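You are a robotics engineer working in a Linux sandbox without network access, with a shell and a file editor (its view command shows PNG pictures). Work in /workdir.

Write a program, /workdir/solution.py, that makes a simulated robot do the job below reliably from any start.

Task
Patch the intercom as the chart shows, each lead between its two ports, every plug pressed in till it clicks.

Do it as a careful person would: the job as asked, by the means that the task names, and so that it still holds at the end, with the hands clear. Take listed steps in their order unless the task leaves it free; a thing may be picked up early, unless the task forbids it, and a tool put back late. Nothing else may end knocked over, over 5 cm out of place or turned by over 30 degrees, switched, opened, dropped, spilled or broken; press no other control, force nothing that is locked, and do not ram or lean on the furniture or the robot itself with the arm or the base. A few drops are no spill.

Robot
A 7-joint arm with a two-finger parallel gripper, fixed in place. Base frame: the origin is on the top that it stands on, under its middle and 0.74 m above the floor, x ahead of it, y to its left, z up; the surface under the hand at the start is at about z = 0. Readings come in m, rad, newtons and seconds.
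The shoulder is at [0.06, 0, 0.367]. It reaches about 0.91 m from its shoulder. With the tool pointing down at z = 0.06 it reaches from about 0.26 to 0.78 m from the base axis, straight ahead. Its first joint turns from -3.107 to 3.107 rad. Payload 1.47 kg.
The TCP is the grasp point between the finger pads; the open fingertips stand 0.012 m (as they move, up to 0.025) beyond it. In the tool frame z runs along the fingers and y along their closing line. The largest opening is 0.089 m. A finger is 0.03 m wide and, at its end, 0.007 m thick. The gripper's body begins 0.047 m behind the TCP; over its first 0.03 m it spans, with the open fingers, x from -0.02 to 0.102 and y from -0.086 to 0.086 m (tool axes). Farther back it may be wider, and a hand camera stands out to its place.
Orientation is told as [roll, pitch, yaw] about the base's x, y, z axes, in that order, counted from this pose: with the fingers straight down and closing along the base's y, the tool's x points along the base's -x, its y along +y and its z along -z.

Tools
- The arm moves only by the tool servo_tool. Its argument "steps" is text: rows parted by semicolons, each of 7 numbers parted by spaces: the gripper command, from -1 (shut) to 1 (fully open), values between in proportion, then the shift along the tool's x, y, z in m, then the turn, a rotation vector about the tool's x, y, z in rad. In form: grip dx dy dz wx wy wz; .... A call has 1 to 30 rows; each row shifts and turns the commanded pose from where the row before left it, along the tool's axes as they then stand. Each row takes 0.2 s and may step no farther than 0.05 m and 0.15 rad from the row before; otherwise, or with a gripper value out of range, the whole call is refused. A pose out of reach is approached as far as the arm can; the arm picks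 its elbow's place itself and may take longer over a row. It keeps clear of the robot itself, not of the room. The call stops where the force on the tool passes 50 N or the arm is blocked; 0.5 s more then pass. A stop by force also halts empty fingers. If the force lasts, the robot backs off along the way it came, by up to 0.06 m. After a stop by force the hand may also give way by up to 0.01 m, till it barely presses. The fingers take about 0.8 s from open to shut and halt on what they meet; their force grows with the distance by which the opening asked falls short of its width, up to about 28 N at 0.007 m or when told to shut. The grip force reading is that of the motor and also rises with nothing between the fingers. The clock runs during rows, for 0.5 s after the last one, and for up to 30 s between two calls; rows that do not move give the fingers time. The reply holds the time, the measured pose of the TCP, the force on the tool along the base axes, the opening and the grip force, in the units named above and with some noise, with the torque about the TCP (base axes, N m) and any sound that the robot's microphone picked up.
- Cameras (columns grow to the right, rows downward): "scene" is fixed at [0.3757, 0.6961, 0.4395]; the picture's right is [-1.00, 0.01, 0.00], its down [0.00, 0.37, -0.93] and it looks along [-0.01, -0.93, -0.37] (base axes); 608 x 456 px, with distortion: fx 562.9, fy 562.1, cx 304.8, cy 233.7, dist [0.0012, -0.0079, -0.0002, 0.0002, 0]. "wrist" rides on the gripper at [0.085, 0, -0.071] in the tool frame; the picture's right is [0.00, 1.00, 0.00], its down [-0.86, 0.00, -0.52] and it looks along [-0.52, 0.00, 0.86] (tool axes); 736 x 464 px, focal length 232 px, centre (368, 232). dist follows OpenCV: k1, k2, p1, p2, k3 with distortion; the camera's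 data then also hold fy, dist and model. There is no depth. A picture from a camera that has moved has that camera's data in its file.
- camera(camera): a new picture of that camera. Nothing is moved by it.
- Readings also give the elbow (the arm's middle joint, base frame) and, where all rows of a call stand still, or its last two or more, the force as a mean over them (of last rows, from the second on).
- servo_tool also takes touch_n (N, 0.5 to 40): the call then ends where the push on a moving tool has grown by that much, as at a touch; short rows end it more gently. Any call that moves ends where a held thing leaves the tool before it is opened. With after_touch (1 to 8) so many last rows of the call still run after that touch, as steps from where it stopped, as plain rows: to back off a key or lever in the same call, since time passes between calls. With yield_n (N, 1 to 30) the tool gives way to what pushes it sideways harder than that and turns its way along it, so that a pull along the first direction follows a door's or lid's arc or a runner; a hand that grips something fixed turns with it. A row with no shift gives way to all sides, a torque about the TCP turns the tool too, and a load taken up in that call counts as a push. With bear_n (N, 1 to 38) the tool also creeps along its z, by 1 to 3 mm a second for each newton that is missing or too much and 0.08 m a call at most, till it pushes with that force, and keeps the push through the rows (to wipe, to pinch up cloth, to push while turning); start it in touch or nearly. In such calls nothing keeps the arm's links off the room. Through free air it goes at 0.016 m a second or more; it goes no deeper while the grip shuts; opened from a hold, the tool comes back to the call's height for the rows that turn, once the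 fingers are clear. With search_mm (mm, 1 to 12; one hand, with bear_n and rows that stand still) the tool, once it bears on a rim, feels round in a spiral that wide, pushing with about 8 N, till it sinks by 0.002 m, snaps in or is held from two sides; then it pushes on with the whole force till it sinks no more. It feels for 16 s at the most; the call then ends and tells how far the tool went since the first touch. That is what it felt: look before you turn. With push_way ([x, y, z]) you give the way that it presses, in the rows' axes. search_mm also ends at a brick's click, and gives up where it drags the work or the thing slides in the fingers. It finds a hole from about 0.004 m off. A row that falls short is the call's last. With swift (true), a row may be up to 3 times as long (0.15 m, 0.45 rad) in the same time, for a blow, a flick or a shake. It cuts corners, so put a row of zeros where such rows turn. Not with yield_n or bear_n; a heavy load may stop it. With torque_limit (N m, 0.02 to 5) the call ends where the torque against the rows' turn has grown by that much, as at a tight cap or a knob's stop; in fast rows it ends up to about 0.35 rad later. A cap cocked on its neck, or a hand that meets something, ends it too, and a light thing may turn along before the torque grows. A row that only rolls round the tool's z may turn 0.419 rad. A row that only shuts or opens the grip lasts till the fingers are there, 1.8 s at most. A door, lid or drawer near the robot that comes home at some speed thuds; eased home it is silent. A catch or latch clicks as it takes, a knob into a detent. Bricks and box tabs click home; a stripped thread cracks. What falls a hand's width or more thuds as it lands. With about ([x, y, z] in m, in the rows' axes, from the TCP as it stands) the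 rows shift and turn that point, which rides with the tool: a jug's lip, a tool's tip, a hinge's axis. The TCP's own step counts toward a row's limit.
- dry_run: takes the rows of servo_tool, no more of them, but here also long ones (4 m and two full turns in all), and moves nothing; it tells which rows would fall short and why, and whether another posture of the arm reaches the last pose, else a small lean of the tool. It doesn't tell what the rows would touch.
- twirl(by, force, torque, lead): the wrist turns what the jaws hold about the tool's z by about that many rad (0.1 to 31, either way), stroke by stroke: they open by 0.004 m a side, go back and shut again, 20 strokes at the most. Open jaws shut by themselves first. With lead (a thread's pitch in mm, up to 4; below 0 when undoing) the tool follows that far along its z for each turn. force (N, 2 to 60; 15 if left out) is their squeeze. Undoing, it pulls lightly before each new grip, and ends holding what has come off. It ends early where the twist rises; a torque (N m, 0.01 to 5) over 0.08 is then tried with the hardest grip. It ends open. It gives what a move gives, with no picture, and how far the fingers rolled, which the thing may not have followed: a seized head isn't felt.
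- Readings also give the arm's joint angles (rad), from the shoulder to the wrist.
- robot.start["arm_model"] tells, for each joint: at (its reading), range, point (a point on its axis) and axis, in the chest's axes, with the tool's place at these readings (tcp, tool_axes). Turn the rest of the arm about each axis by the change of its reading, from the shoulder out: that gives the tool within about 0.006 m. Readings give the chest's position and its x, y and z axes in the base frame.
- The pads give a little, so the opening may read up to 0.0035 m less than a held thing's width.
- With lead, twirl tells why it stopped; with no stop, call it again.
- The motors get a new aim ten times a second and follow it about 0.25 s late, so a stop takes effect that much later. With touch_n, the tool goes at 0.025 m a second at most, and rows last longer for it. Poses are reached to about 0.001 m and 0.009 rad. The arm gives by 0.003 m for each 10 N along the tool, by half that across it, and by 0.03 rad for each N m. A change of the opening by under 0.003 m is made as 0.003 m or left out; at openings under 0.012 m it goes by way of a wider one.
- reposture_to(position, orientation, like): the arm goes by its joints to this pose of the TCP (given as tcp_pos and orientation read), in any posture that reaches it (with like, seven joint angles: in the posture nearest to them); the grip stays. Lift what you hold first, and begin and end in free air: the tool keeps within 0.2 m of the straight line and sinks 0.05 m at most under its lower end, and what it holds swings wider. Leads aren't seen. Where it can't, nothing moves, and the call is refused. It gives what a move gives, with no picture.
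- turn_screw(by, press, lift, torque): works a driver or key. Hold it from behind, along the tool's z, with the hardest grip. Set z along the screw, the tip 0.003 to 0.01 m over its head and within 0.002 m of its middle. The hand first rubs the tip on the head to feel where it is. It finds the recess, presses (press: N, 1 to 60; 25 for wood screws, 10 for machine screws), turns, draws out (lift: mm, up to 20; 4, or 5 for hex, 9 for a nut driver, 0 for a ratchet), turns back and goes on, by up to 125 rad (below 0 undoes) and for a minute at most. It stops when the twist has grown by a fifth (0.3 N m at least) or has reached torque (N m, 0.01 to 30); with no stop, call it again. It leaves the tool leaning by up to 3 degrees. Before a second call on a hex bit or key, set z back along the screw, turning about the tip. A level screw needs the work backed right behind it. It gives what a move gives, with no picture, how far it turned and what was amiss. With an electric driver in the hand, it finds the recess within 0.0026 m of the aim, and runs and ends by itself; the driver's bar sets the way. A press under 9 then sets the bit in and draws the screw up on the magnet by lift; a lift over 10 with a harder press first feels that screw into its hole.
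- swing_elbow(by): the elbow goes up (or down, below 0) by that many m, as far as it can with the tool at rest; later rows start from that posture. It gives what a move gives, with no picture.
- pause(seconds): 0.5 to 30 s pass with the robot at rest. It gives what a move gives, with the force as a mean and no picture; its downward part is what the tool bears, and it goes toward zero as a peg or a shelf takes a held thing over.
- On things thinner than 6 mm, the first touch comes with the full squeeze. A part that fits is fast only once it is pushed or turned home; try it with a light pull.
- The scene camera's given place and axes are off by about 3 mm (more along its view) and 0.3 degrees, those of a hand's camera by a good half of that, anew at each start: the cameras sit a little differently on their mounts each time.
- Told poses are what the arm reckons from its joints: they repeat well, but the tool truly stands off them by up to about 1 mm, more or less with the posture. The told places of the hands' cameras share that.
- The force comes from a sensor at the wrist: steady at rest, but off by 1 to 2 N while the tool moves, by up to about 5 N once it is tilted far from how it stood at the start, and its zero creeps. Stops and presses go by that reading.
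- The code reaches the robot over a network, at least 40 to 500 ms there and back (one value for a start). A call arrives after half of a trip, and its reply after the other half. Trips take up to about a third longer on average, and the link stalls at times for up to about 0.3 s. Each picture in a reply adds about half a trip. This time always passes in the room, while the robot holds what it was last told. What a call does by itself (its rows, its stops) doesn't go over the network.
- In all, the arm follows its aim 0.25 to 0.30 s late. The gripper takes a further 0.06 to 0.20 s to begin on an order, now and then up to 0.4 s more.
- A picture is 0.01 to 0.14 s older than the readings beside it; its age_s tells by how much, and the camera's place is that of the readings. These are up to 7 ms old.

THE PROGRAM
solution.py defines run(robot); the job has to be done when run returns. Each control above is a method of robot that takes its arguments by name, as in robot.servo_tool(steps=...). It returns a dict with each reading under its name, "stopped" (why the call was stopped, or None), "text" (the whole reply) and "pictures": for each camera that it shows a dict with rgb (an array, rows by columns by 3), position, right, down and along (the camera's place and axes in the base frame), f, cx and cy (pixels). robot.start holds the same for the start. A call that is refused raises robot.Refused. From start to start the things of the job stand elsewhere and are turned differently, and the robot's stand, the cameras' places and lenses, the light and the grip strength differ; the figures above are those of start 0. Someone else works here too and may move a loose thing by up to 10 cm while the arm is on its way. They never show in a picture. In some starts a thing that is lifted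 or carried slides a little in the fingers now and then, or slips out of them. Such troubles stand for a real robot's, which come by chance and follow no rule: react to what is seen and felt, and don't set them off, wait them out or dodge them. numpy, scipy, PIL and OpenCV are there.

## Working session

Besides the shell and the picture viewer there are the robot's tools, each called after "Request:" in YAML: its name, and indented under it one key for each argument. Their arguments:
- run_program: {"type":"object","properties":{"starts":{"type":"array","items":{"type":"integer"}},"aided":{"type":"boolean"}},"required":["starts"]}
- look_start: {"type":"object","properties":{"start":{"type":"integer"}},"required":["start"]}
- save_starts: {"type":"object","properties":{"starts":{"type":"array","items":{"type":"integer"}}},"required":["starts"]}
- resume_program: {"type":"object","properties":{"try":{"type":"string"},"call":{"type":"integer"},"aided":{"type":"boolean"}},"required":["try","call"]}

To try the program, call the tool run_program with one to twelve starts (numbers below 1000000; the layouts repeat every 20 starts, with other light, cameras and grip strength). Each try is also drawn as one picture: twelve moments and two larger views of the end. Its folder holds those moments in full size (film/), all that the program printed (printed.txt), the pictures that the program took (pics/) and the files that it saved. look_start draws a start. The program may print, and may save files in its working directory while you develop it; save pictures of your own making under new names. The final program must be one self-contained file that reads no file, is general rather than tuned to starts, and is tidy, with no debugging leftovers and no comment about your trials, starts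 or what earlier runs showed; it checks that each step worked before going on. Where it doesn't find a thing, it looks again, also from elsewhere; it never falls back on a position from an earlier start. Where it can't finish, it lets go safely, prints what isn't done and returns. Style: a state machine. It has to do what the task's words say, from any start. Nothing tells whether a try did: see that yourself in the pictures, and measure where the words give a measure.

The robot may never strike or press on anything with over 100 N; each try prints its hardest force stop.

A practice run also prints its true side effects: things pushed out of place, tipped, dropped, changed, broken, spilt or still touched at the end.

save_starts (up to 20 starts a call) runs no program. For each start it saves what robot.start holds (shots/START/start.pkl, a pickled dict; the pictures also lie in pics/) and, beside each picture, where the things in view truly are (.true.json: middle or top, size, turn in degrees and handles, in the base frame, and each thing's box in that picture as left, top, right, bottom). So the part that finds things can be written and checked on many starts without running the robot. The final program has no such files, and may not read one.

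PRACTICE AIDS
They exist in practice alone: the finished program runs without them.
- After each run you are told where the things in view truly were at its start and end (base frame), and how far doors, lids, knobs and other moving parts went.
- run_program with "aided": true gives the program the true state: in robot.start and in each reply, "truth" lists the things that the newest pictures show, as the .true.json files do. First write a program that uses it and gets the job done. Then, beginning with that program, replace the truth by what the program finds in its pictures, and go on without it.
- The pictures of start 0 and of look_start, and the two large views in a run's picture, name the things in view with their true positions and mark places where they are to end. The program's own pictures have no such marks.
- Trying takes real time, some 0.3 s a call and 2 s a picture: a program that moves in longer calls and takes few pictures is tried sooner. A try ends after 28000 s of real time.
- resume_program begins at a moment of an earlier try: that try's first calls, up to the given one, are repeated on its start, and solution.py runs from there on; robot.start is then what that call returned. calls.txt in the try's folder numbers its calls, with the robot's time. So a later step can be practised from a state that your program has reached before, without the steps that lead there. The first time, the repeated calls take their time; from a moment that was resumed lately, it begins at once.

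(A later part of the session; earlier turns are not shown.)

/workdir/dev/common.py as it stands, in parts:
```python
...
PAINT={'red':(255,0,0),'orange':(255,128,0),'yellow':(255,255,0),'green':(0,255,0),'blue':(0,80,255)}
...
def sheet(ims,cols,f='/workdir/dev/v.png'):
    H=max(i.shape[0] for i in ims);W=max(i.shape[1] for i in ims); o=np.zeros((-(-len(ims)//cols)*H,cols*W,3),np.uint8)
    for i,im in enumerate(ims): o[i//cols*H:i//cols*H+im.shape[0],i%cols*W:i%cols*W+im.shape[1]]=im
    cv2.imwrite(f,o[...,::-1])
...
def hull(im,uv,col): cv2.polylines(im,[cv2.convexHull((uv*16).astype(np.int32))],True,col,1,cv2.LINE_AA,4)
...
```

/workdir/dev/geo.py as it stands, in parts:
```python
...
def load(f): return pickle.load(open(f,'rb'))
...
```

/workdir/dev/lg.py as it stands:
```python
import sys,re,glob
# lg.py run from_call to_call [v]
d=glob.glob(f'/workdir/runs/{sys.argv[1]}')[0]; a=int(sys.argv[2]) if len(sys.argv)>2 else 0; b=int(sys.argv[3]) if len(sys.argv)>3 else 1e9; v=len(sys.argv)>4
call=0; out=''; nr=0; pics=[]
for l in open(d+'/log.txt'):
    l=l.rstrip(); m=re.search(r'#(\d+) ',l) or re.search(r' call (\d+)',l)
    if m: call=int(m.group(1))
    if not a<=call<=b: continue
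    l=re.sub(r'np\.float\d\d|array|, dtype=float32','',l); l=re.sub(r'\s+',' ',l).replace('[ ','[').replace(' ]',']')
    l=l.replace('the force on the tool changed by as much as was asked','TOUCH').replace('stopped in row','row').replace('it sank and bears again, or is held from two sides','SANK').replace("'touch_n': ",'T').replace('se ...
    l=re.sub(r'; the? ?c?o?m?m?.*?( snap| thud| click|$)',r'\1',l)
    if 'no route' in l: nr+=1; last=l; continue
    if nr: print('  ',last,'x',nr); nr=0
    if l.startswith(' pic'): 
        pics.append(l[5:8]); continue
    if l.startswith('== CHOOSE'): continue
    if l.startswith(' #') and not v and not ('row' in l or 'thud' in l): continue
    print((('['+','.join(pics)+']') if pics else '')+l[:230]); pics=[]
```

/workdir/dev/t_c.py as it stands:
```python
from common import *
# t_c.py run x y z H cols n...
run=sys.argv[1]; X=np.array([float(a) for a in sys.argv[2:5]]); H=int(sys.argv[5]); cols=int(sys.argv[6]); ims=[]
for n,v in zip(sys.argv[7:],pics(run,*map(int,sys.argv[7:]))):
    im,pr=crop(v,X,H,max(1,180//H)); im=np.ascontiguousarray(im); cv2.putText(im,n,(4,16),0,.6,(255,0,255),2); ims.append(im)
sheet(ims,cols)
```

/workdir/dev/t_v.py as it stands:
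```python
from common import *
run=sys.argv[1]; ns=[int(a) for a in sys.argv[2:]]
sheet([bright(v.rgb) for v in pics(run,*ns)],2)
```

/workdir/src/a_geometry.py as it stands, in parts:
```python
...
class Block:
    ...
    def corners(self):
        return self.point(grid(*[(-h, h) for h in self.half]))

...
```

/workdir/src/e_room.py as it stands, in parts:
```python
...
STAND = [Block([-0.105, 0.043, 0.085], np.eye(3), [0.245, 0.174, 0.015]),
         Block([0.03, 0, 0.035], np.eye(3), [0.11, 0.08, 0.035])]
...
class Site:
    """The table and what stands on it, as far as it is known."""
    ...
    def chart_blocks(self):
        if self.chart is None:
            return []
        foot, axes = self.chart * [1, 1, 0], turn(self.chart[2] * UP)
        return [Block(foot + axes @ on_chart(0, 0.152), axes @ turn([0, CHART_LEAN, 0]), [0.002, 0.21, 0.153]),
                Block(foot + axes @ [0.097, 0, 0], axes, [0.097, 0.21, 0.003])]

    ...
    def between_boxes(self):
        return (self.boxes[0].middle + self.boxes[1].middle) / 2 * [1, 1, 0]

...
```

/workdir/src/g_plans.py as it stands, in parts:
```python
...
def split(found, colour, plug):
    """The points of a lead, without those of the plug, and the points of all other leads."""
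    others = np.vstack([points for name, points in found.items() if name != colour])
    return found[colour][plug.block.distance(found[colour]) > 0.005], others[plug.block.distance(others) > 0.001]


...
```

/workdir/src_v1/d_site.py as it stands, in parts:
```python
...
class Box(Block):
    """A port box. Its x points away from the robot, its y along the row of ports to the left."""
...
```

```bash
cd /workdir; python3 dev/t_c.py 2>&1 | tail -1; python3 dev/lg.py 018_start1 405 640 | cut -c1-200
```

```text
IndexError: list index out of range
== RELEASE red (0, 2) call 408 t 864 real 1469
== FIND_PLUG green (1, 3) call 412 t 871 real 1479
[067,068,069] plug [0.328 -0.081 0.007] nose [-0.85 -0.53 0.] x.up 0.0 err [0.3 0.3 0.] 1deg [5.8 5.5 4.3] [4. 4.3 3.1]
 grasps 16 [(0.4, 0.7, 0.03, True, (-0.55, 1)), (0.52, 0.85, 0.03, True, (-0.55, 1))]
== GRASP green (1, 3) call 419 t 881 real 1489
[070] shift [0. -0.2]
== STAND_UP green (1, 3) call 428 t 906 real 1516
[071] held [-9.8 17.1] 0.7 seen [-7.9 19.4] 0.70 true pv [-8.6 -0.2 18.3] sl 0.72 tiperr [-1.7 -0.1 -0.9]
 #437 t935 n11 {T2.5} [0.371 0.103 0.09] F [0.1 0.1 0.5] w 0.016 J -0.1 0.1 -1.3 row 8: TOUCH
 wall [0.372 0.116 0.045] grip [-8.9 19.4] 0.67 goal 0.04
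 turned 0.06
== STAND_UP green (1, 3) call 445 t 946 real 1619
== BRING green (1, 3) call 445 t 946 real 1619
== SWEEP green (1, 3) call 448 t 958 real 1655
[072] #452 t965 n10 {T3} [0.361 0.2 0.106] F [0.3 0.4 1.1] w 0.016 J -0.1 -0.1 -2.5 row 8: TOUCH
 held [-8.9 18.9] 0.06 seen [-8.9 18.9] -0.16 true pv [-9.8 0.3 18.3] sl 0.07 tiperr [0.5 -0.1 0.6]
== SWEEP green (1, 3) call 452 t 965 real 1680
[073] #456 t972 n10 {T3} [0.376 0.185 0.106] F [0.1 0.9 1.1] w 0.016 J -0.1 -0.1 -2.5 row 7: TOUCH
 held [-8.9 19.1] 0.06 seen [-8.9 19.1] -0.20 true pv [-9.5 -0.1 18.7] sl 0.06 tiperr [0.5 0. 0.4]
== SWEEP green (1, 3) call 456 t 972 real 1704
[074] #460 t980 n10 {T3} [0.361 0.201 0.106] F [-0.2 0.7 0.9] w 0.016 J -0.1 -0.1 -2.4 row 7: TOUCH
 held [-8.9 18.9] 0.06 seen [-8.9 18.9] -0.32 true pv [-9. -0.1 18.5] sl 0.06 tiperr [0. 0. 0.4]
== STAND_UP green (1, 3) call 460 t 980 real 1731
== BRING green (1, 3) call 460 t 980 real 1731
== SWEEP green (1, 3) call 462 t 986 real 1752
[075] #466 t993 n10 {T3} [0.396 0.211 0.108] F [-0.3 0.8 1.] w 0.016 J -0.1 0.2 -2.8 row 7: TOUCH
 held [-8.8 18.4] -0.32 seen [-8.8 18.4] -0.00 true pv [-4.4 0. 23.5] sl -0.71 tiperr [6.3 0.2 2.3]
== STAND_UP green (1, 3) call 466 t 993 real 1772
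== BRING green (1, 3) call 466 t 993 real 1772
== SWEEP green (1, 3) call 468 t 999 real 1791
[076] #472 t1005 n10 {T3} [0.389 0.211 0.107] F [-0.4 0.4 1.2] w 0.016 J -0.0 0.0 -2.6 row 7: TOUCH
 held [-8.8 19.] -0.0 seen [-8.8 19.] -0.06 true pv [-10.1 -0.1 18.8] sl 0.08 tiperr [-1.2 -0.1 0.1]
== PRESS green (1, 3) call 474 t 1010 real 1830
 #476 t1014 n7 {T7} [0.378 0.201 0.102] F [0.9 1.3 -1.8] w 0.016 J -0.0 0.0 -2.6 row 7: TOUCH
== RELEASE green (1, 3) call 485 t 1027 real 1899
== FIND_PLUG green (0, 3) call 489 t 1034 real 1921
[077,078,079] plug [0.445 0.108 0.013] nose [0.96 -0.04 -0.28] x.up 0.96 err [11.1 -9.1 0.1] 85deg [2.6 5.2 4.5] [1.6 4.3 2.9]
 grasps 0 []
 shifting 6 [(1.79, False), (1.84, False)]
== GRASP green (0, 3) call 496 t 1044 real 1930
== FIND_PLUG green (0, 3) call 502 t 1059 real 1948
[080,081,082] plug [0.444 0.108 0.01] nose [0.98 -0.04 -0.2] x.up 0.98 err [10.3 -9.7 -0.2] 87deg [3.6 5.6 3.8] [2.5 5.2 2.7]
 grasps 0 []
 shifting 35 [(1.85, False), (1.88, False)]
== GRASP green (0, 3) call 508 t 1068 real 1959
== MOVE_LEAD green (0, 3) call 513 t 1085 real 1971
 #514 t1088 n2 {T5} [0.362 0.141 0.151] F [0.5 3.2 -2.1] w 0.0031 J 0.0 0.0 -0.3 row 2: TOUCH
 #515 t1094 n26 {T5} [0.362 0.141 0.155] F [0.5 3.4 -2.8] w 0.0031 J 0.0 0.0 -0.3 row 1: TOUCH
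== FIND_PLUG green (0, 3) call 519 t 1104 real 2013
[083,084,085] plug [0.444 0.109 0.01] nose [0.98 -0.06 -0.17] x.up 0.99 err [10.1 -9.6 -0.4] 88deg [4.7 4.4 4.2] [3.5 3.5 2.3]
 grasps 0 []
 shifting 17 [(2.43, False), (2.54, False)]
== GRASP green (0, 3) call 526 t 1117 real 2028
== MOVE_LEAD green (0, 3) call 529 t 1127 real 2042
 #532 t1134 n25 {T5} [0.35 0.149 0.165] F [1. 2.4 -1.9] w 0.0031 J 0.0 0.0 -0.3 row 1: TOUCH
== FIND_PLUG green (0, 3) call 536 t 1146 real 2084
[086,087,088] plug [0.445 0.108 0.013] nose [0.95 -0.08 -0.31] x.up 0.95 err [10.5 10.2 -0.1] 80deg [4.7 4.8 4.5] [3.6 4. 3.]
 grasps 0 []
 shifting 0 []
== FIND_PLUG green (0, 3) call 543 t 1159 real 2099
[089,090,091] plug [0.445 0.108 0.014] nose [0.94 -0.06 -0.35] x.up 0.92 err [10.5 9.9 0.6] 80deg [4.2 6. 2.8] [2.6 5.4 2.1]
 grasps 0 []
 shifting 0 []
== FIND_PLUG orange (0, 1) call 550 t 1169 real 2112
[092,093,094] plug [0.118 0.637 0.007] nose [-0.96 -0.27 0.] x.up 0.0 err [0.8 0.6 0.] 0deg [5.6 5.4 4.9] [5.1 4.7 4.3]
 plug [0.129 0.597 0.007] nose [-0.96 -0.27 0.] x.up 0.0 err [0.1 0.5 0.] 0deg [5.5 5.6 4.6] [4.9 5. 3.9]
 grasps 10 [(0.45, 0.85, 0.03, True, (0, 1)), (0.65, 1.0, 0.03, True, (0, 1))]
 grasps 15 [(0.1, 0.85, 0.03, True, (0, 1)), (0.35, 0.85, 0.024, True, (0, 1))]
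== GRASP orange (0, 1) call 557 t 1180 real 2127
[095] shift [0. 0.]
== STAND_UP orange (0, 1) call 564 t 1200 real 2150
[096] held [-9.7 17.3] 0.85 seen [-8.2 18.6] 0.85 true pv [-8.9 0. 18.2] sl 0.87 tiperr [-1.3 0.6 -0.4]
 #573 t1227 n11 {T2.5} [0.19 0.371 0.059] F [-0.8 1. 0.5] w 0.016 J 0.0 -0.0 1.2 row 8: TOUCH
 wall [0.206 0.371 0.02] grip [-9. 18.6] 0.83 goal 0.04
 turned 0.06
== STAND_UP orange (0, 1) call 582 t 1240 real 2227
== BRING orange (0, 1) call 582 t 1240 real 2227
== SWEEP orange (0, 1) call 584 t 1252 real 2252
[097] #588 t1258 n10 {T3} [0.279 0.301 0.081] F [0.1 1.3 1.5] w 0.016 J -0.0 0.2 0.8 row 7: TOUCH
 held [-9. 18.8] 0.06 seen [-9. 18.8] 0.00 true pv [-10.4 0.1 19.3] sl 0.08 tiperr [0.8 -0.1 -0.5]
== PRESS orange (0, 1) call 590 t 1263 real 2282
 #592 t1266 n7 {T7} [0.265 0.301 0.081] F [-0.1 0.9 1.2] w 0.016 J -0.0 0.2 0.8 row 4: TOUCH
 #593 t1269 n3 {'bear_n': 12, 'search_mm': 4} [0.265 0.3 0.073] F [-0.2 0.6 1.7] w 0.016 J -0.0 0.2 0.8 row 3: SANK
== RELEASE orange (0, 1) call 600 t 1280 real 2323
== FIND_PLUG orange (1, 4) call 604 t 1286 real 2335
[098,099,100] plug [0.179 0.39 0.008] nose [-0.12 0.99 0.02] x.up 1.0 err [-1. 0.5 0.4] 7deg [5.2 4.3 5.4] [4.1 3.7 5.]
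 grasps 1 [(2.16, 1.13, 0.027, False, (0, -1))]
 shifting 36 [(0.16, True), (0.27, True)]
== GRASP orange (1, 4) call 611 t 1297 real 2345
[101] shift [0.2 -0.4]
== MOVE_LEAD orange (1, 4) call 616 t 1311 real 2355
 #622 t1334 n3 {T3} [0.18 0.565 0.032] F [0.4 1.5 1.9] w 0.0139 J 0.0 -0.2 -0.3 row 3: TOUCH
== FIND_PLUG orange (1, 4) call 625 t 1340 real 2401
```

```bash
cd /workdir; python3 dev/t_v.py 018_start1 80 81 82 88; cp dev/v.png dev/v2.png; python3 dev/t_v.py 018_start4 57 58 59 60
```

```text
(no output)
```

View /workdir/dev/v2.png

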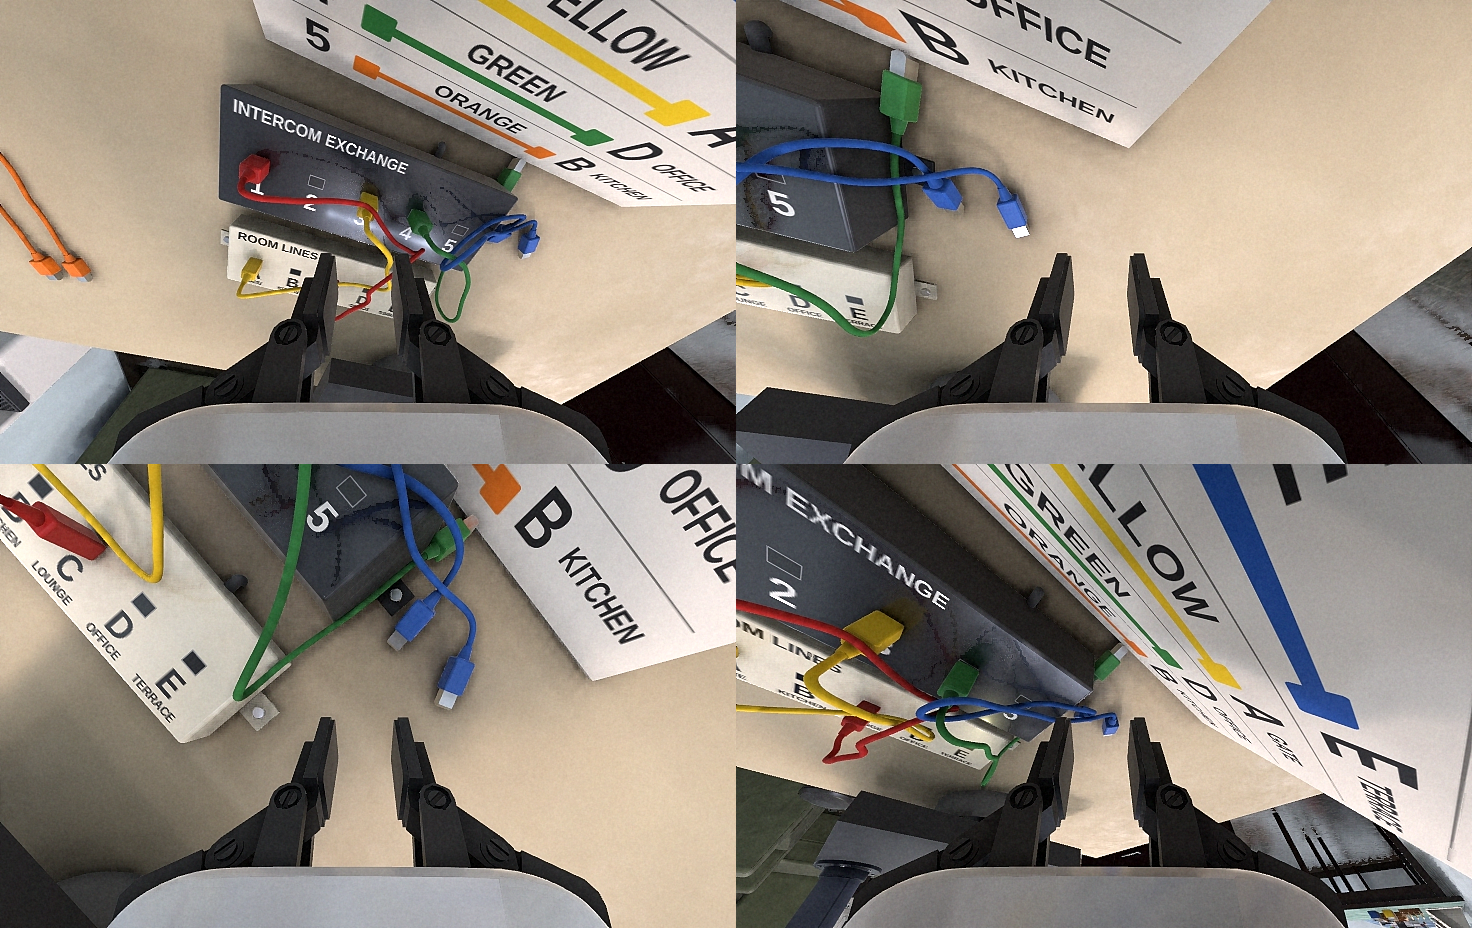

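View /workdir/dev/v.png

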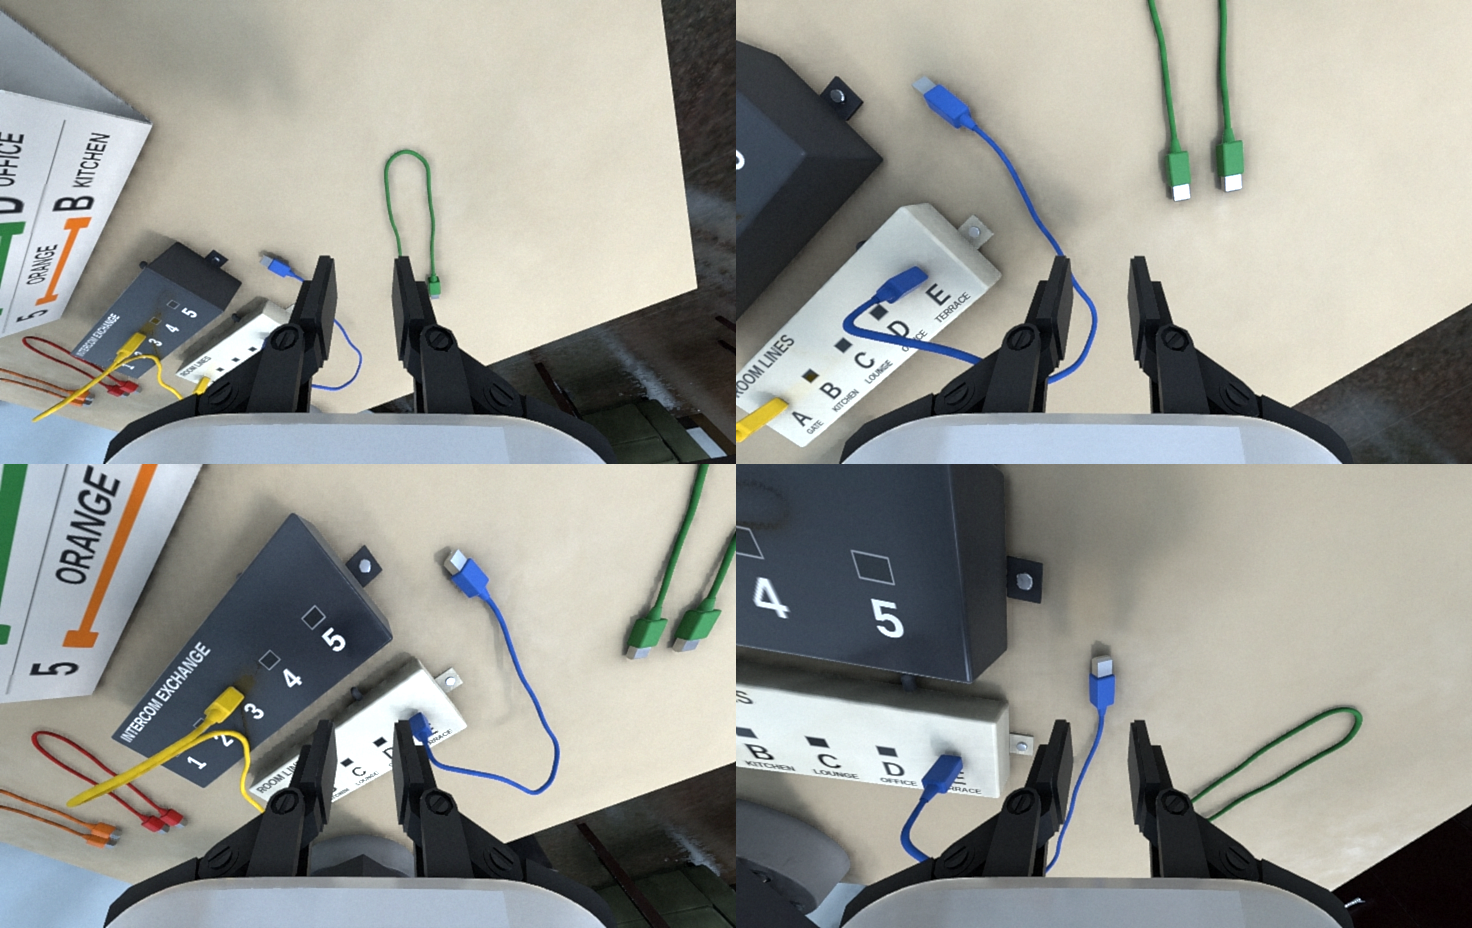

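```bash
cd /workdir; cat dev/t_map.py; ls runs/011_start0 runs/013_start6 runs/018_start1 | head -60; ls shots/0 shots/0/pics; python3 -c "
import pickle
d=pickle.load(open('runs/018_start1/000_find_boxes_None.pkl','rb')); print(d['truth'])"
```

```text
from common import *
C=pickle.load(open('sites.pkl','rb')); ims=[]
for s in map(int,sys.argv[1:]):
    V=[loadv(f'../runs/011_start{s}/o{i}.pkl') for i in range(4)]
    site=Site(Chain(pickle.load(open(f'../shots/{s}/start.pkl','rb'))))
    site.boxes=[Box(p,n) for p,n in zip(C[s][0],('room','exchange'))]; site.chart=C[s][2]
    m=site.between_boxes(); c=0.0016; cor=m+[.3,.4,.005]; size=(500,375)
    pl=(cor,-c*heading(np.pi/2),-c*heading(0),size)
    W=np.array([v.flatten(v.clear,*pl)/(0.01+np.linalg.norm((cor-c*np.stack([*np.mgrid[:375,:500],np.zeros((375,500))],-1))-v.position,axis=-1))**8 for v in V]); k=W.argmax(0)
    im=bright(np.take_along_axis(np.array([v.flatten(v.rgb,*pl) for v in V]),k[None,...,None],0)[0])
    pr=lambda P:((cor-P)/c)[:,[1,0]]
    for b in site.boxes+site.chart_blocks()+STAND: hull(im,pr(b.corners()),(255,0,255))
    cv2.putText(im,str(s),(3,20),0,.7,(255,0,0),2); ims.append(im)
    if s==9:
        print(site.chart, site.boxes[1].pose); g=Grip(GRIP_PIVOT,0.04,True)
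        for yaw in (0,np.pi):
            p,A=seating_pose(site,(1,0),g,yaw+site.boxes[1].pose[2]); print([site.clearance((p+u*UP)[None],A[None],hand_cloud(.024)) for u in (0,.03)],[site.reachable((p+u*UP)[None],A[None],.03) for u in (0,.12)])
sheet(ims,3)
runs/011_start0:
calls.txt
film
film.png
o0.pkl
o0.png
o1.pkl
o1.png
o2.pkl
o2.png
o3.pkl
o3.png
pics
printed.txt
solution.py

runs/013_start6:
000_o.pkl
001_o.pkl
002_o.pkl
003_o.pkl
004_c.pkl
005_c.pkl
006_c.pkl
007_c.pkl
008_orange.pkl
009_orange.pkl
010_orange.pkl
011_red.pkl
012_red.pkl
013_red.pkl
014_yellow.pkl
015_yellow.pkl
016_yellow.pkl
017_blue.pkl
018_blue.pkl
019_blue.pkl
020_green.pkl
021_green.pkl
022_green.pkl
calls.txt
film
film.png
pics
printed.txt
solution.py

runs/018_start1:
000_find_boxes_None.pkl
001_find_boxes_None.pkl
002_find_boxes_None.pkl
003_find_boxes_None.pkl
004_measure_boxes_None.pkl
005_measure_boxes_None.pkl
006_measure_boxes_None.pkl
007_measure_boxes_None.pkl
008_find_plug_blue.pkl
009_find_plug_blue.pkl
010_find_plug_blue.pkl
011_grasp_blue.pkl
shots/0:
pics
start.pkl

shots/0/pics:
000_scene.json
000_scene.png
000_scene.true.json
000_wrist.json
000_wrist.png
000_wrist.true.json
[{'name': 'red patch lead', 'centre': [0.243, 0.538, 0.003], 'corners': [[0.148, 0.535, 0.007], [0.159, 0.495, 0.007], [0.32, 0.54, 0.002], [0.309, 0.572, 0.002]], 'top_z': 0.007}, {'name': 'red plug', 'centre': [0.126, 0.53, 0.007], 'size': [0.016, 0.014, 0.049], 'yaw': -75.0, 'tilt': 90, 'foot_top_z': [0.0, 0.014]}, {'name': 'red plug', 'centre': [0.137, 0.489, 0.007], 'size': [0.016, 0.014, 0.049], 'yaw': -75.0, 'tilt': 90, 'foot_top_z': [0.0, 0.014]}, {'name': 'blue patch lead', 'centre': [0.262, 0.087, 0.004], 'corners': [[0.167, 0.118, 0.007], [0.327, 0.05, 0.002], [0.335, 0.083, 0.002], [0.171, 0.122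, 0.007]], 'top_z': 0.007}, {'name': 'blue plug', 'centre': [0.15, 0.105, 0.007], 'size': [0.016, 0.014, 0.049], 'yaw': -52.0, 'tilt': 90, 'foot_top_z': [0.0, 0.014]}, {'name': 'blue plug', 'centre': [0.175, 0.072, 0.007], 'size': [0.016, 0.014, 0.049], 'yaw': -52.0, 'tilt': 90, 'foot_top_z': [0.0, 0.014]}, {'name': 'yellow patch lead', 'centre': [0.45, 0.538, 0.003], 'corners': [[0.357, 0.516, 0.007], [0.376, 0.478, 0.007], [0.525, 0.559, 0.002], [0.514, 0.584, 0.002]], 'top_z': 0.007}, {'name': 'yellow plug', 'centre': [0.337, 0.506, 0.007], 'size': [0.016, 0.014, 0.049], 'yaw': -64.0, 'tilt': 90, 'foot_top_z': [0.0, 0.014]}, {'name': 'yellow plug', 'centre': [0.355, 0.469, 0.007], 'size': [0.016, 0.014, 0.049], 'yaw': -64.0, 'tilt': 90, 'foot_top_z': [0.0, 0.014]}, {'name': 'green patch lead', 'centre': [0.446, -0.074, 0.003], 'corners': [[0.345, -0.07, 0.007], [0.367, -0.106, 0.007], [0.52, -0.09, 0.002], [0.521, -0.056, 0.002]], 'top_z': 0.007}, {'name': 'green plug', 'centre': [0.326, -0.082, 0.007], 'size': [0.016, 0.014, 0.049], 'yaw': -59.0, 'tilt': 90, 'foot_top_z': [0.0, 0.014]}, {'name': 'green plug', 'centre': [0.348, -0.118, 0.007], 'size': [0.016, 0.014, 0.049], 'yaw': -59.0, 'tilt': 90, 'foot_top_z': [0.0, 0.014]}, {'name': 'orange patch lead', 'centre': [0.232, 0.647, 0.003], 'corners': [[0.137, 0.642, 0.007], [0.148, 0.602, 0.007], [0.309, 0.656, 0.002], [0.303, 0.682, 0.002]], 'top_z': 0.007}, {'name': 'orange plug', 'centre': [0.115, 0.636, 0.007], 'size': [0.016, 0.014, 0.049], 'yaw': -74.0, 'tilt': 90, 'foot_top_z': [0.0, 0.014]}, {'name': 'orange plug', 'centre': [0.127, 0.596, 0.007], 'size': [0.016, 0.014, 0.049], 'yaw': -74.0, 'tilt': 90, 'foot_top_z': [0.0, 0.014]}]
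```

```bash
cd /workdir/dev; cat > t_lay.py <<'E'
from common import *
C=pickle.load(open('sites.pkl','rb')); ims=[]; L={}
for s in range(20):
    fs=glob.glob(f'../runs/011_start{s}/o?.pkl')+glob.glob(f'../runs/013_start{s}/00[0-3]_o.pkl')
    T={}
    for f in sorted(fs):
        p=pickle.load(open(f,'rb'))
        for t in p['truth'] or []: T[(t['name'],tuple(np.round(t['centre'],2)))]=t
    if s in C: boxes,chart=C[s][0],C[s][2]
    else:
        p=pickle.load(open(sorted(glob.glob(f'../runs/013_start{s}/01*.pkl'))[0],'rb')); boxes,chart=p['boxes'],p['chart']
    site=Site(None); site.boxes=[Box(p,n) for p,n in zip(boxes,('room','exchange'))]; site.chart=chart
    L[s]=(boxes,chart,list(T.values()))
    m=site.between_boxes(); A=site.boxes[0].axes
    im=np.full((250,380,3),40,np.uint8); pr=lambda P:((P-m)@A)[:,[1,0]]*[-290,-290]+[190,125]
    for b in site.boxes+site.chart_blocks()[:1]+STAND: hull(im,pr(b.corners()),(200,200,200))
    for t in T.values():
        c=PAINT.get(t['name'].split()[0])
        if c and 'corners' in t: hull(im,pr(np.array(t['corners'])),c)
        elif c: cv2.circle(im,tuple(pr(np.array([t['centre']]))[0].astype(int).tolist()),3,c,-1)
    for col,ports in dict(red=(2,0),orange=(1,4),yellow=(0,2),green=(3,3),blue=(4,1)).items():
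        for b,k in enumerate(ports): cv2.circle(im,tuple(pr(site.boxes[b].ports[k][None])[0].astype(int).tolist()),3,PAINT[col],-1)
    cv2.circle(im,tuple(pr(np.array([[.06,0,0]]))[0].astype(int).tolist()),5,(255,255,255),1)
    cv2.circle(im,tuple(pr(np.array([[.06,0,0]]))[0].astype(int).tolist()),int(290*.68),(90,90,90),1)
    cv2.putText(im,str(s),(3,20),0,.7,(255,0,255),2); ims.append(im)
pickle.dump(L,open('layouts.pkl','wb'))
sheet(ims,4)
E
python3 t_lay.py
```

```text
Traceback (most recent call last):
  File "/workdir/dev/t_lay.py", line 11, in <module>
    p=pickle.load(open(sorted(glob.glob(f'../runs/013_start{s}/01*.pkl'))[0],'rb')); boxes,chart=p['boxes'],p['chart']
                       ~~~~~~~~~~~~~~~~~~~~~~~~~~~~~~~~~~~~~~~~~~~~~~~~~~^^^
IndexError: list index out of range
```

View /workdir/dev/v.png

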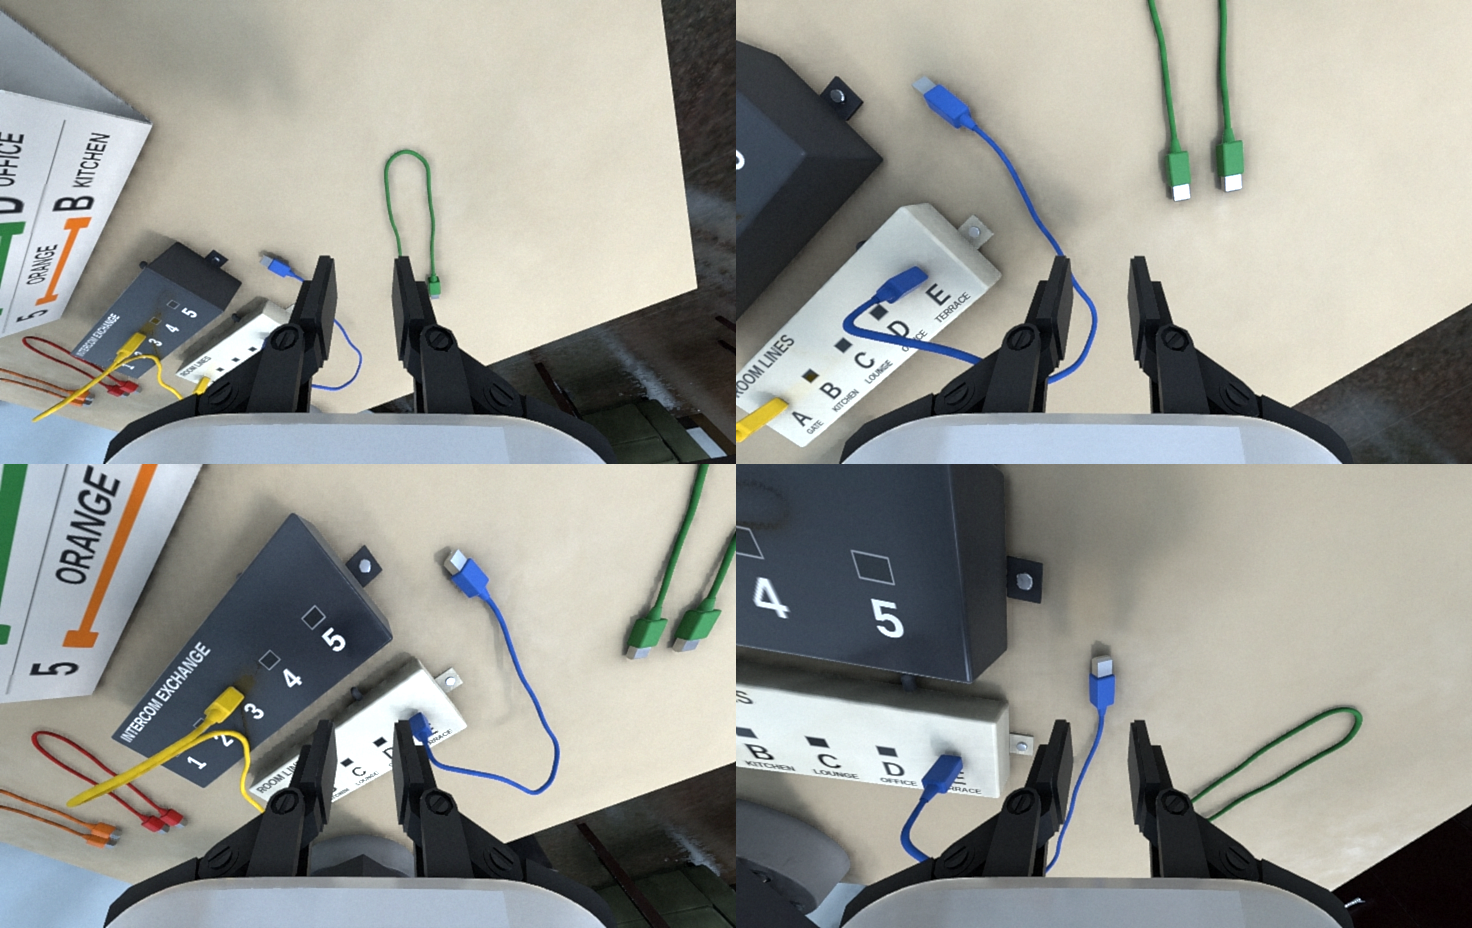

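```bash
cd /workdir/dev; sed -i "s#sorted(glob.glob(f'../runs/013_start{s}/01\*.pkl'))\[0\]#sorted(glob.glob(f'../runs/01[34]_start{s}/0*.pkl'))[-1]#; s#f'../runs/013_start{s}/00\[0-3\]_o.pkl'#f'../runs/01[34]_start{s}/00[0-3]_o.pkl'#" t_lay.py; python3 t_lay.py && echo ok
```

```text
Traceback (most recent call last):
  File "/workdir/dev/t_lay.py", line 14, in <module>
    m=site.between_boxes(); A=site.boxes[0].axes
  File "<string>", line 685, in between_boxes
IndexError: list index out of range
```

```bash
cd /workdir/dev; sed -i "s#sorted(glob.glob(f'../runs/01\[34\]_start{s}/0\*.pkl'))\[-1\]#sorted(glob.glob(f'../runs/01[34]_start{s}/0*.pkl'))[-1]#" t_lay.py; ls ../runs/013_start12 ../runs/014_start12; python3 - <<'E'
import pickle,glob
for s in (6,7,11,12,14,15,16,18):
    f=sorted(glob.glob(f'../runs/01[34]_start{s}/0*.pkl'))[-1]; p=pickle.load(open(f,'rb')); print(f,p['boxes'],p['chart'])
E
```

```text
../runs/013_start12:
000_o.pkl
001_o.pkl
002_o.pkl
003_o.pkl
calls.txt
film
film.png
pics
printed.txt
solution.py

../runs/014_start12:
calls.txt
film
film.png
pics
printed.txt
solution.py
../runs/013_start6/022_green.pkl [array([0.24836246, 0.2986535 , 0.00365096]), array([0.38836153, 0.29916463, 0.00365096])] [ 0.51613767  0.20169153 -0.0509114 ]
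../runs/013_start7/022_green.pkl [array([ 0.24959075, -0.24974935,  0.00677776]), array([ 0.38952091, -0.24925478,  0.00497835])] [ 0.51659871 -0.17631996 -0.00094808]
../runs/013_start11/022_green.pkl [array([ 0.25094322, -0.20042276,  0.00045953]), array([ 0.39083181, -0.2006417 , -0.00048883])] [ 0.485482   -0.25227261 -0.12955758]
../runs/013_start12/003_o.pkl [] None
../runs/013_start14/003_o.pkl [] None
../runs/013_start15/003_o.pkl [] None
../runs/013_start16/003_o.pkl [] None
../runs/013_start18/019_green.pkl [array([ 0.24893429, -0.14910746,  0.00552145]), array([ 0.38892119, -0.14867697,  0.00388155])] [ 0.52213319 -0.20622073 -0.02591321]
```

```bash
cd /workdir/dev; sed -i "s#^    site=Site(None); site.boxes#    if not len(boxes): continue\n    site=Site(None); site.boxes#" t_lay.py; python3 t_lay.py && echo ok
```

```text
ok
```

View /workdir/dev/v.png

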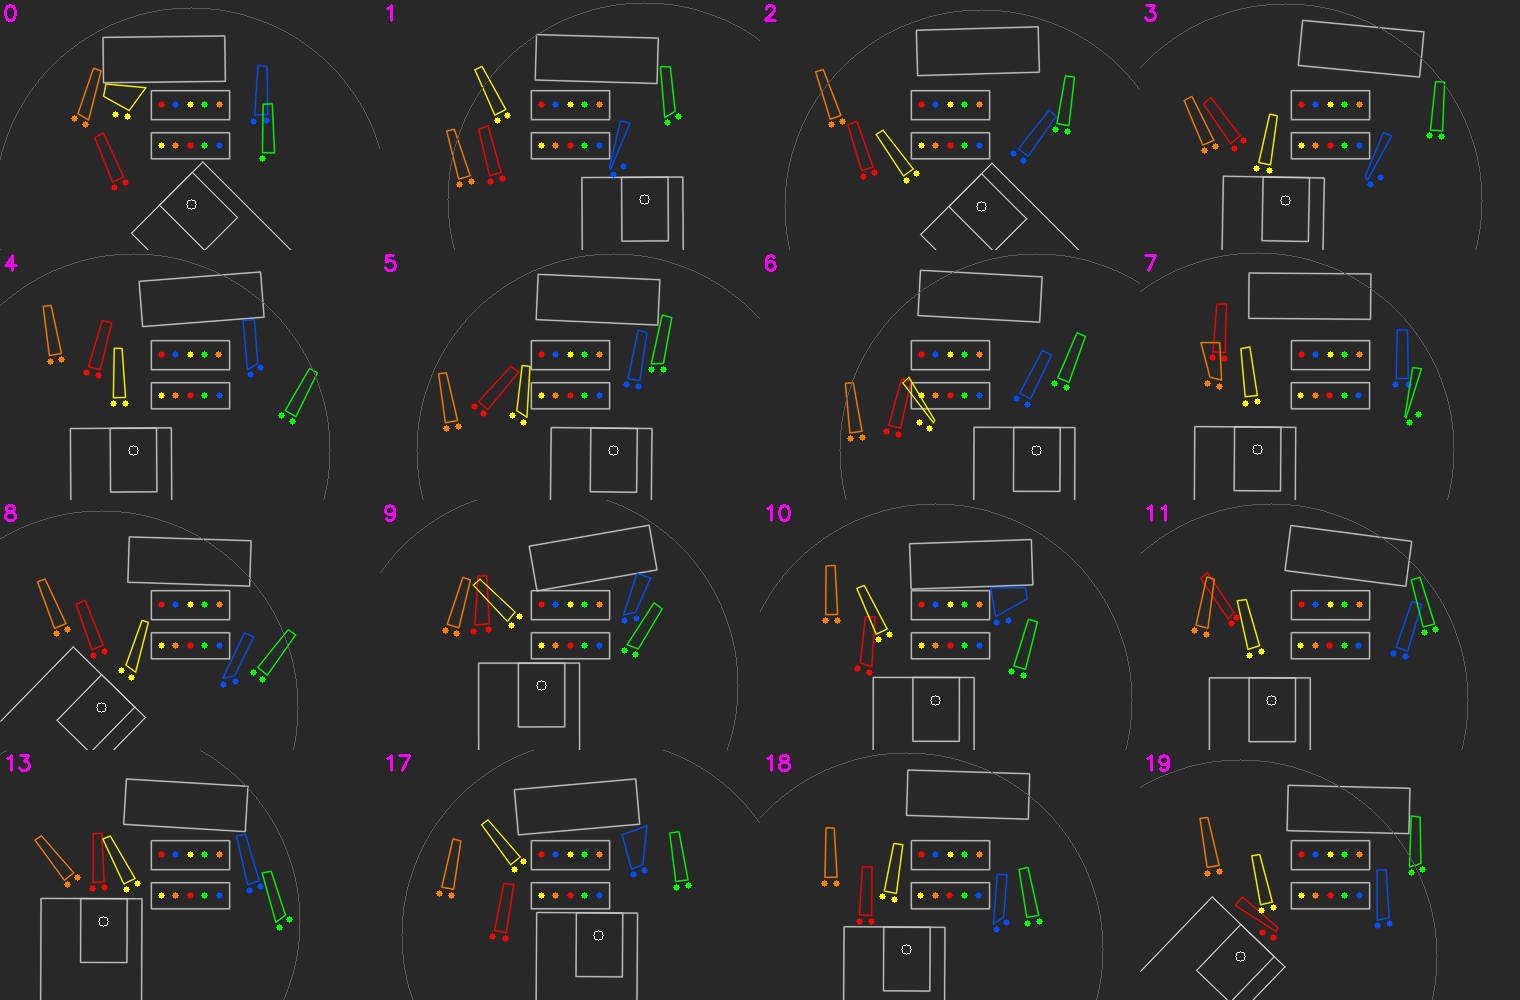

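```bash
cd /workdir; for s in 4 7 1 9; do echo "-- $s"; python3 dev/lg.py 018_start$s 0 2000 | grep -E "^== (FIND_PLUG|MOVE_LEAD|PUT_DOWN)|plug \[|n3 \{T3\}|no plug| wall " | sed -E 's/ err .*//; s/ call ([0-9]+) t.*/ @\1/; s/ F \[.*\] w/ w/; s/ J .*//; s/== FIND_PLUG/F/; s/\[[0-9,]+\] plug/ plug/; s/ grip .*//; s/#[0-9]+ t[0-9]+ n3 \{T3\}/LAID/' | tr '\n' ' ' | sed 's/ F /\nF /g' | cut -c1-230; echo; done
```

```text
-- 4
 plug [0.224 0.067 0.007] nose [-1. -0.02 0.] x.up 0.0  plug [0.225 0.026 0.007] nose [-1. -0.02 0.] x.up 0.0  wall [0.355 -0.064 0.045]
F yellow (1, 2) @78  plug [0.157 0.018 0.007] nose [-0.85 0.52 0.] x.up 0.0
F yellow (1, 2) @87  plug [0.157 0.017 0.007] nose [-0.85 0.52 0.] x.up 0.0 == MOVE_LEAD yellow (1, 2) @99  LAID [0.275 0.175 0.028] w 0.0037
F yellow (1, 2) @108  plug [0.261 0.208 0.007] nose [-0.36 0.93 0.] x.up 0.0 == PUT_DOWN yellow (1, 2) @123
F yellow (1, 2) @130  plug [0.42 0.117 0.008] nose [-0.03 1. 0.03] x.up 0.11  wall [0.425 -0.065 0.045]
F blue (0, 4) @189  plug [0.321 -0.405 0.007] nose [-0.84 -0.55 0.] x.up 0.0  plug [0.344 -0.44 0.007] nose [-0.84 -0.55 0.] x.up 0.0  wall [0.205 -0.319 0.02]
F yellow (1, 2) @257  plug [0.432 -0.355 0.042] nose [0.09 -0.79 -0.6] x.up 0.29  wall [0.44 -0.185 0.045]
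F blue (1, 1) @309  plug [0.215 -0.357 0.01] nose [0.78 -0.59 -0.22] x.up 0.06 == MOVE_LEAD blue (1, 1) @321  LAID [0.341 -0.544 0.024] w 0.0033
F blue (1, 1) @329  plug [0.286 -0.435 0.01] nose [0.99 -0.14 0.01] x.up 0.54 == MOVE_LEAD blue (1, 1) @340  LAID [0.442 -0.462 0.028] w 0.0207
F blue (1, 1) @348  plug [0.327 -0.407 0.01] nose [0.98 0.19 0.02] x.up 0.83 == MOVE_LEAD blue (1, 1) @360  LAID [0.444 -0.463 0.029] w 0.0207
F blue (1, 1) @368  plug [0.354 -0.377 0.01] nose [0.91 0.42 0.01] x.up 0.85 == MOVE_LEAD blue (1, 1) @380  LAID [0.452 -0.417 0.034] w 0.0207
F blue (1, 1) @390  plug [0.397 -0.405 0.009] nose [0.96 0.3 0.01] x.up 0.49 == MOVE_LEAD blue (1, 1) @401  LAID [0.442 -0.463 0.029] w 0.02
F blue (1, 1) @409  plug [0.327 -0.379 0.011] nose [0.93 0.37 0.03] x.up 0.76 == MOVE_LEAD blue (1, 1) @421
F red (1, 0) @429  plug [0.322 0.118 0.007] nose [-0.96 0.26 0.] x.up 0.0  plug [0.333 0.158 0.007] nose [-0.97 0.25 0.] x.up 0.0  wall [0.373 -0.064 0.045]
F red (0, 2) @485  plug [0.387 0.101 0.008] nose [-0.51 0.86 0.02] x.up 1.0  wall [0.355 -0.064 0.045]
F green (0, 3) @537  plug [0.158 -0.55 0.007] nose [-0.88 0.48 0.] x.up 0.0  plug [0.179 -0.513 0.007] nose [-0.88 0.48 0.] x.up 0.0  wall [0.22 -0.334 0.02]
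F green (1, 3) @594  plug [0.151 -0.407 0.007] nose [0.08 -1. 0.] x.up 0.0 == PUT_DOWN green (1, 3) @610
F green (1, 3) @615  plug [0.43 -0.307 0.067] nose [0.06 -0.99 0.12] x.up 0.97 == MOVE_LEAD green (1, 3) @624  LAID [0.402 -0.479 0.026] w 0.0037
F green (1, 3) @632  plug [0.376 -0.475 0.009] nose [-0.34 -0.93 0.14] x.up 0.99  wall [0.389 -0.334 0.045] 

-- 7
 plug [0.223 0.041 0.007] nose [-0.99 -0.13 0.] x.up 0.0  plug [0.228 -0. 0.007] nose [-0.99 -0.13 0.] x.up 0.0  wall [0.205 -0.22 0.02]
F yellow (1, 2) @75  plug [0.194 -0.035 0.011] nose [-0.29 0.94 -0.2] x.up -0.02 == MOVE_LEAD yellow (1, 2) @90  LAID [0.466 0.017 0.029] w 0.0032
F yellow (1, 2) @98  plug [0.44 -0.026 0.011] nose [0.82 0.54 -0.19] x.up 0.98  wall [0.407 -0.114 0.045]
F blue (0, 4) @154  plug [0.291 -0.518 0.007] nose [-1. -0. 0.] x.up 0.0  plug [0.29 -0.475 0.007] nose [-1. -0. 0.] x.up 0.0  wall [0.206 -0.37 0.02]
F blue (1, 1) @206  plug [0.209 -0.407 0.01] nose [0.19 -0.98 0.] x.up 1.0 == MOVE_LEAD blue (1, 1) @218  LAID [0.137 -0.594 0.029] w 0.0139
F blue (1, 1) @226  plug [0.134 -0.56 0.012] nose [-0.06 -0.99 -0.12] x.up 0.96  wall [0.206 -0.37 0.02]
F green (0, 3) @290  plug [0.159 -0.523 0.007] nose [-0.77 -0.64 0.] x.up 0.0  plug [0.186 -0.555 0.007] nose [-0.77 -0.64 0.] x.up 0.0  wall [0.206 -0.37 0.02]
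F green (1, 3) @348  plug [0.214 -0.428 0.016] nose [-0.02 -0.9 -0.43] x.up 0.9  wall [0.44 -0.339 0.045]
F red (1, 0) @403  plug [0.375 0.115 0.007] nose [-1. 0.05 0.] x.up 0.0  plug [0.377 0.157 0.007] nose [-1. 0.04 0.] x.up 0.0  wall [0.389 -0.114 0.045]
F red (0, 2) @459 [064,065] no plug near [0.633 0.072 0.007] truth [(([0.516, 0.14 , 0.007]), ([0.19, 0.96, -0.19])), (([0.39 , -0.148, 0.059]), ([-0.12, -0. , -0.99]))]  plug [0.513 0.128 0.009] nose [0.17 0.96 -0.2] x.up 0.04  w
F orange (0, 1) @516  plug [0.318 -0.051 0.014] nose [0.15 0.91 -0.38] x.up 0.05  wall [0.205 -0.295 0.02]
F orange (1, 4) @573  plug [0.362 -0.075 0.017] nose [0.5 0.76 -0.41] x.up 0.84 == MOVE_LEAD orange (1, 4) @585  LAID [0.407 0.004 0.032] w 0.0139
F orange (1, 4) @593  plug [0.399 -0.016 0.014] nose [0.44 0.83 -0.34] x.up 0.93  wall [0.373 -0.384 0.045] 

-- 1
F blue (0, 4) @19  plug [0.151 0.107 0.007] nose [-0.79 -0.61 0.] x.up 0.0  plug [0.177 0.074 0.007] nose [-0.79 -0.61 0.] x.up 0.0 == MOVE_LEAD blue (0, 4) @31  LAID [0.261 -0.019 0.035] w 0.016
F blue (0, 4) @40  plug [0.261 -0.017 0.009] nose [-0.1 -0.99 -0.03] x.up 0.19 == MOVE_LEAD blue (0, 4) @51  LAID [0.264 -0.18 0.033] w 0.016
F yellow (0, 0) @60  plug [0.34 0.508 0.007] nose [-0.9 -0.43 0.] x.up 0.0  plug [0.358 0.47 0.007] nose [-0.9 -0.43 0.] x.up 0.0  wall [0.441 0.37 0.045]
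F yellow (1, 2) @114  plug [0.385 0.475 0.013] nose [0.07 0.93 -0.35] x.up 0.01  wall [0.44 0.34 0.045]
F red (1, 0) @174  plug [0.128 0.531 0.007] nose [-0.97 -0.25 0.] x.up 0.0  plug [0.139 0.49 0.007] nose [-0.97 -0.26 0.] x.up 0.0  wall [0.441 0.37 0.045]
F red (0, 2) @228 [034,035,036] no plug near [0.391 0.42 0.028] truth [(([0.39 , 0.35 , 0.057]), ([-0.02, -0. , -1.])), (([0.411, 0.422, 0.008]), ([-0.88, -0.45, -0.17]))] [037,038] no plug near [0.391 0.42 0.028] truth [(([0.39 ,
F red (0, 2) @337  plug [0.167 0.35 0.012] nose [-0.19 0.96 -0.22] x.up 0.9 == MOVE_LEAD red (0, 2) @348  LAID [0.127 0.295 0.029] w 0.0139
F red (0, 2) @357  plug [0.143 0.28 0.013] nose [-0.62 0.74 -0.26] x.up 0.82  wall [0.205 0.296 0.02]
F green (1, 3) @412  plug [0.328 -0.081 0.007] nose [-0.85 -0.53 0.] x.up 0.0  wall [0.372 0.116 0.045]
F green (0, 3) @489  plug [0.445 0.108 0.013] nose [0.96 -0.04 -0.28] x.up 0.96
F green (0, 3) @502  plug [0.444 0.108 0.01] nose [0.98 -0.04 -0.2] x.up 0.98 == MOVE_LEAD green (0, 3) @513
F green (0, 3) @519  plug [0.444 0.109 0.01] nose [0.98 -0.06 -0.17] x.up 0.99 == MOVE_LEAD green (0, 3) @529
F green (0, 3) @536  plug [0.445 0.108 0.013] nose [0.95 -0.08 -0.31] x.up 0.95
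F green (0, 3) @543  plug [0.445 0.108 0.014] nose [0.94 -0.06 -0.35] x.up 0.92
F orange (0, 1) @550  plug [0.118 0.637 0.007] nose [-0.96 -0.27 0.] x.up 0.0  plug [0.129 0.597 0.007] nose [-0.96 -0.27 0.] x.up 0.0  wall [0.206 0.371 0.02]
F orange (1, 4) @604  plug [0.179 0.39 0.008] nose [-0.12 0.99 0.02] x.up 1.0 == MOVE_LEAD orange (1, 4) @616  LAID [0.18 0.565 0.032] w 0.0139
F orange (1, 4) @625 

-- 9
F blue (0, 4) @21  plug [0.284 -0.287 0.008] nose [-0.97 -0.22 0.03] x.up 0.32  plug [0.294 -0.328 0.008] nose [-0.97 -0.23 0.04] x.up 0.99  wall [0.307 -0.234 0.045]
F green (0, 3) @111  plug [0.183 -0.287 0.007] nose [-0.95 0.3 0.04] x.up 0.21  plug [0.17 -0.328 0.013] nose [0.01 0.01 1.] x.up 0.01 == MOVE_LEAD green (0, 3) @123
F green (0, 3) @132  plug [0.114 -0.271 0.007] nose [-0.94 0.35 0.] x.up 0.0  plug [0.103 -0.308 0.007] nose [-0.93 0.36 0.] x.up 0.0  wall [0.307 -0.234 0.045]
F green (1, 3) @183  plug [0.086 -0.25 0.008] nose [-0.96 0.29 -0.01] x.up 0.26 == MOVE_LEAD green (1, 3) @194
F green (1, 3) @202  plug [0.089 -0.391 0.006] nose [-0.68 -0.73 0.02] x.up -0.01  wall [0.391 -0.188 0.045]
F red (0, 2) @263  plug [0.248 0.232 0.007] nose [-1. 0.08 0.] x.up 0.0  plug [0.254 0.179 0.007] nose [-1. -0.01 0.] x.up 0.0  wall [0.355 0.037 0.045]
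F yellow (1, 2) @332  plug [0.263 0.046 0.013] nose [-0.98 0.02 -0.2] x.up 0.93
F orange (1, 4) @339  plug [0.243 0.291 0.007] nose [-0.96 0.27 0.] x.up 0.0  plug [0.253 0.331 0.007] nose [-0.96 0.26 0.] x.up 0.0  wall [0.342 -0.234 0.045]
F blue (0, 4) @395  plug [0.237 -0.258 0.013] nose [0.94 -0.18 -0.3] x.up 0.94  plug [0.197 -0.201 0.047] nose [-0.02 0.05 -1.] x.up 0.02  wall [0.291 -0.174 0.045]
F yellow (1, 2) @482  plug [0.263 0.046 0.007] nose [-0.99 -0.13 0.] x.up 0.0  plug [0.269 0.028 0.007] nose [-0.89 -0.45 0.] x.up 0.0
F blue (0, 4) @488  plug [0.228 -0.261 0.017] nose [0.87 -0.22 -0.44] x.up 0.9  plug [0.199 -0.201 0.047] nose [-0. -0. -1.] x.up -0.0 == PUT_DOWN blue (0, 4) @502
F yellow (1, 2) @507  plug [0.261 0.046 0.007] nose [-0.99 -0.15 0.] x.up 0.0
F blue (0, 4) @515  plug [0.227 -0.261 0.014] nose [0.91 -0.24 -0.35] x.up 0.92 == MOVE_LEAD blue (0, 4) @526
F blue (0, 4) @535  plug [0.252 -0.317 0.008] nose [1. -0.08 -0.01] x.up 1.0  wall [0.307 -0.234 0.045] == PUT_DOWN blue (0, 4) @570 
```

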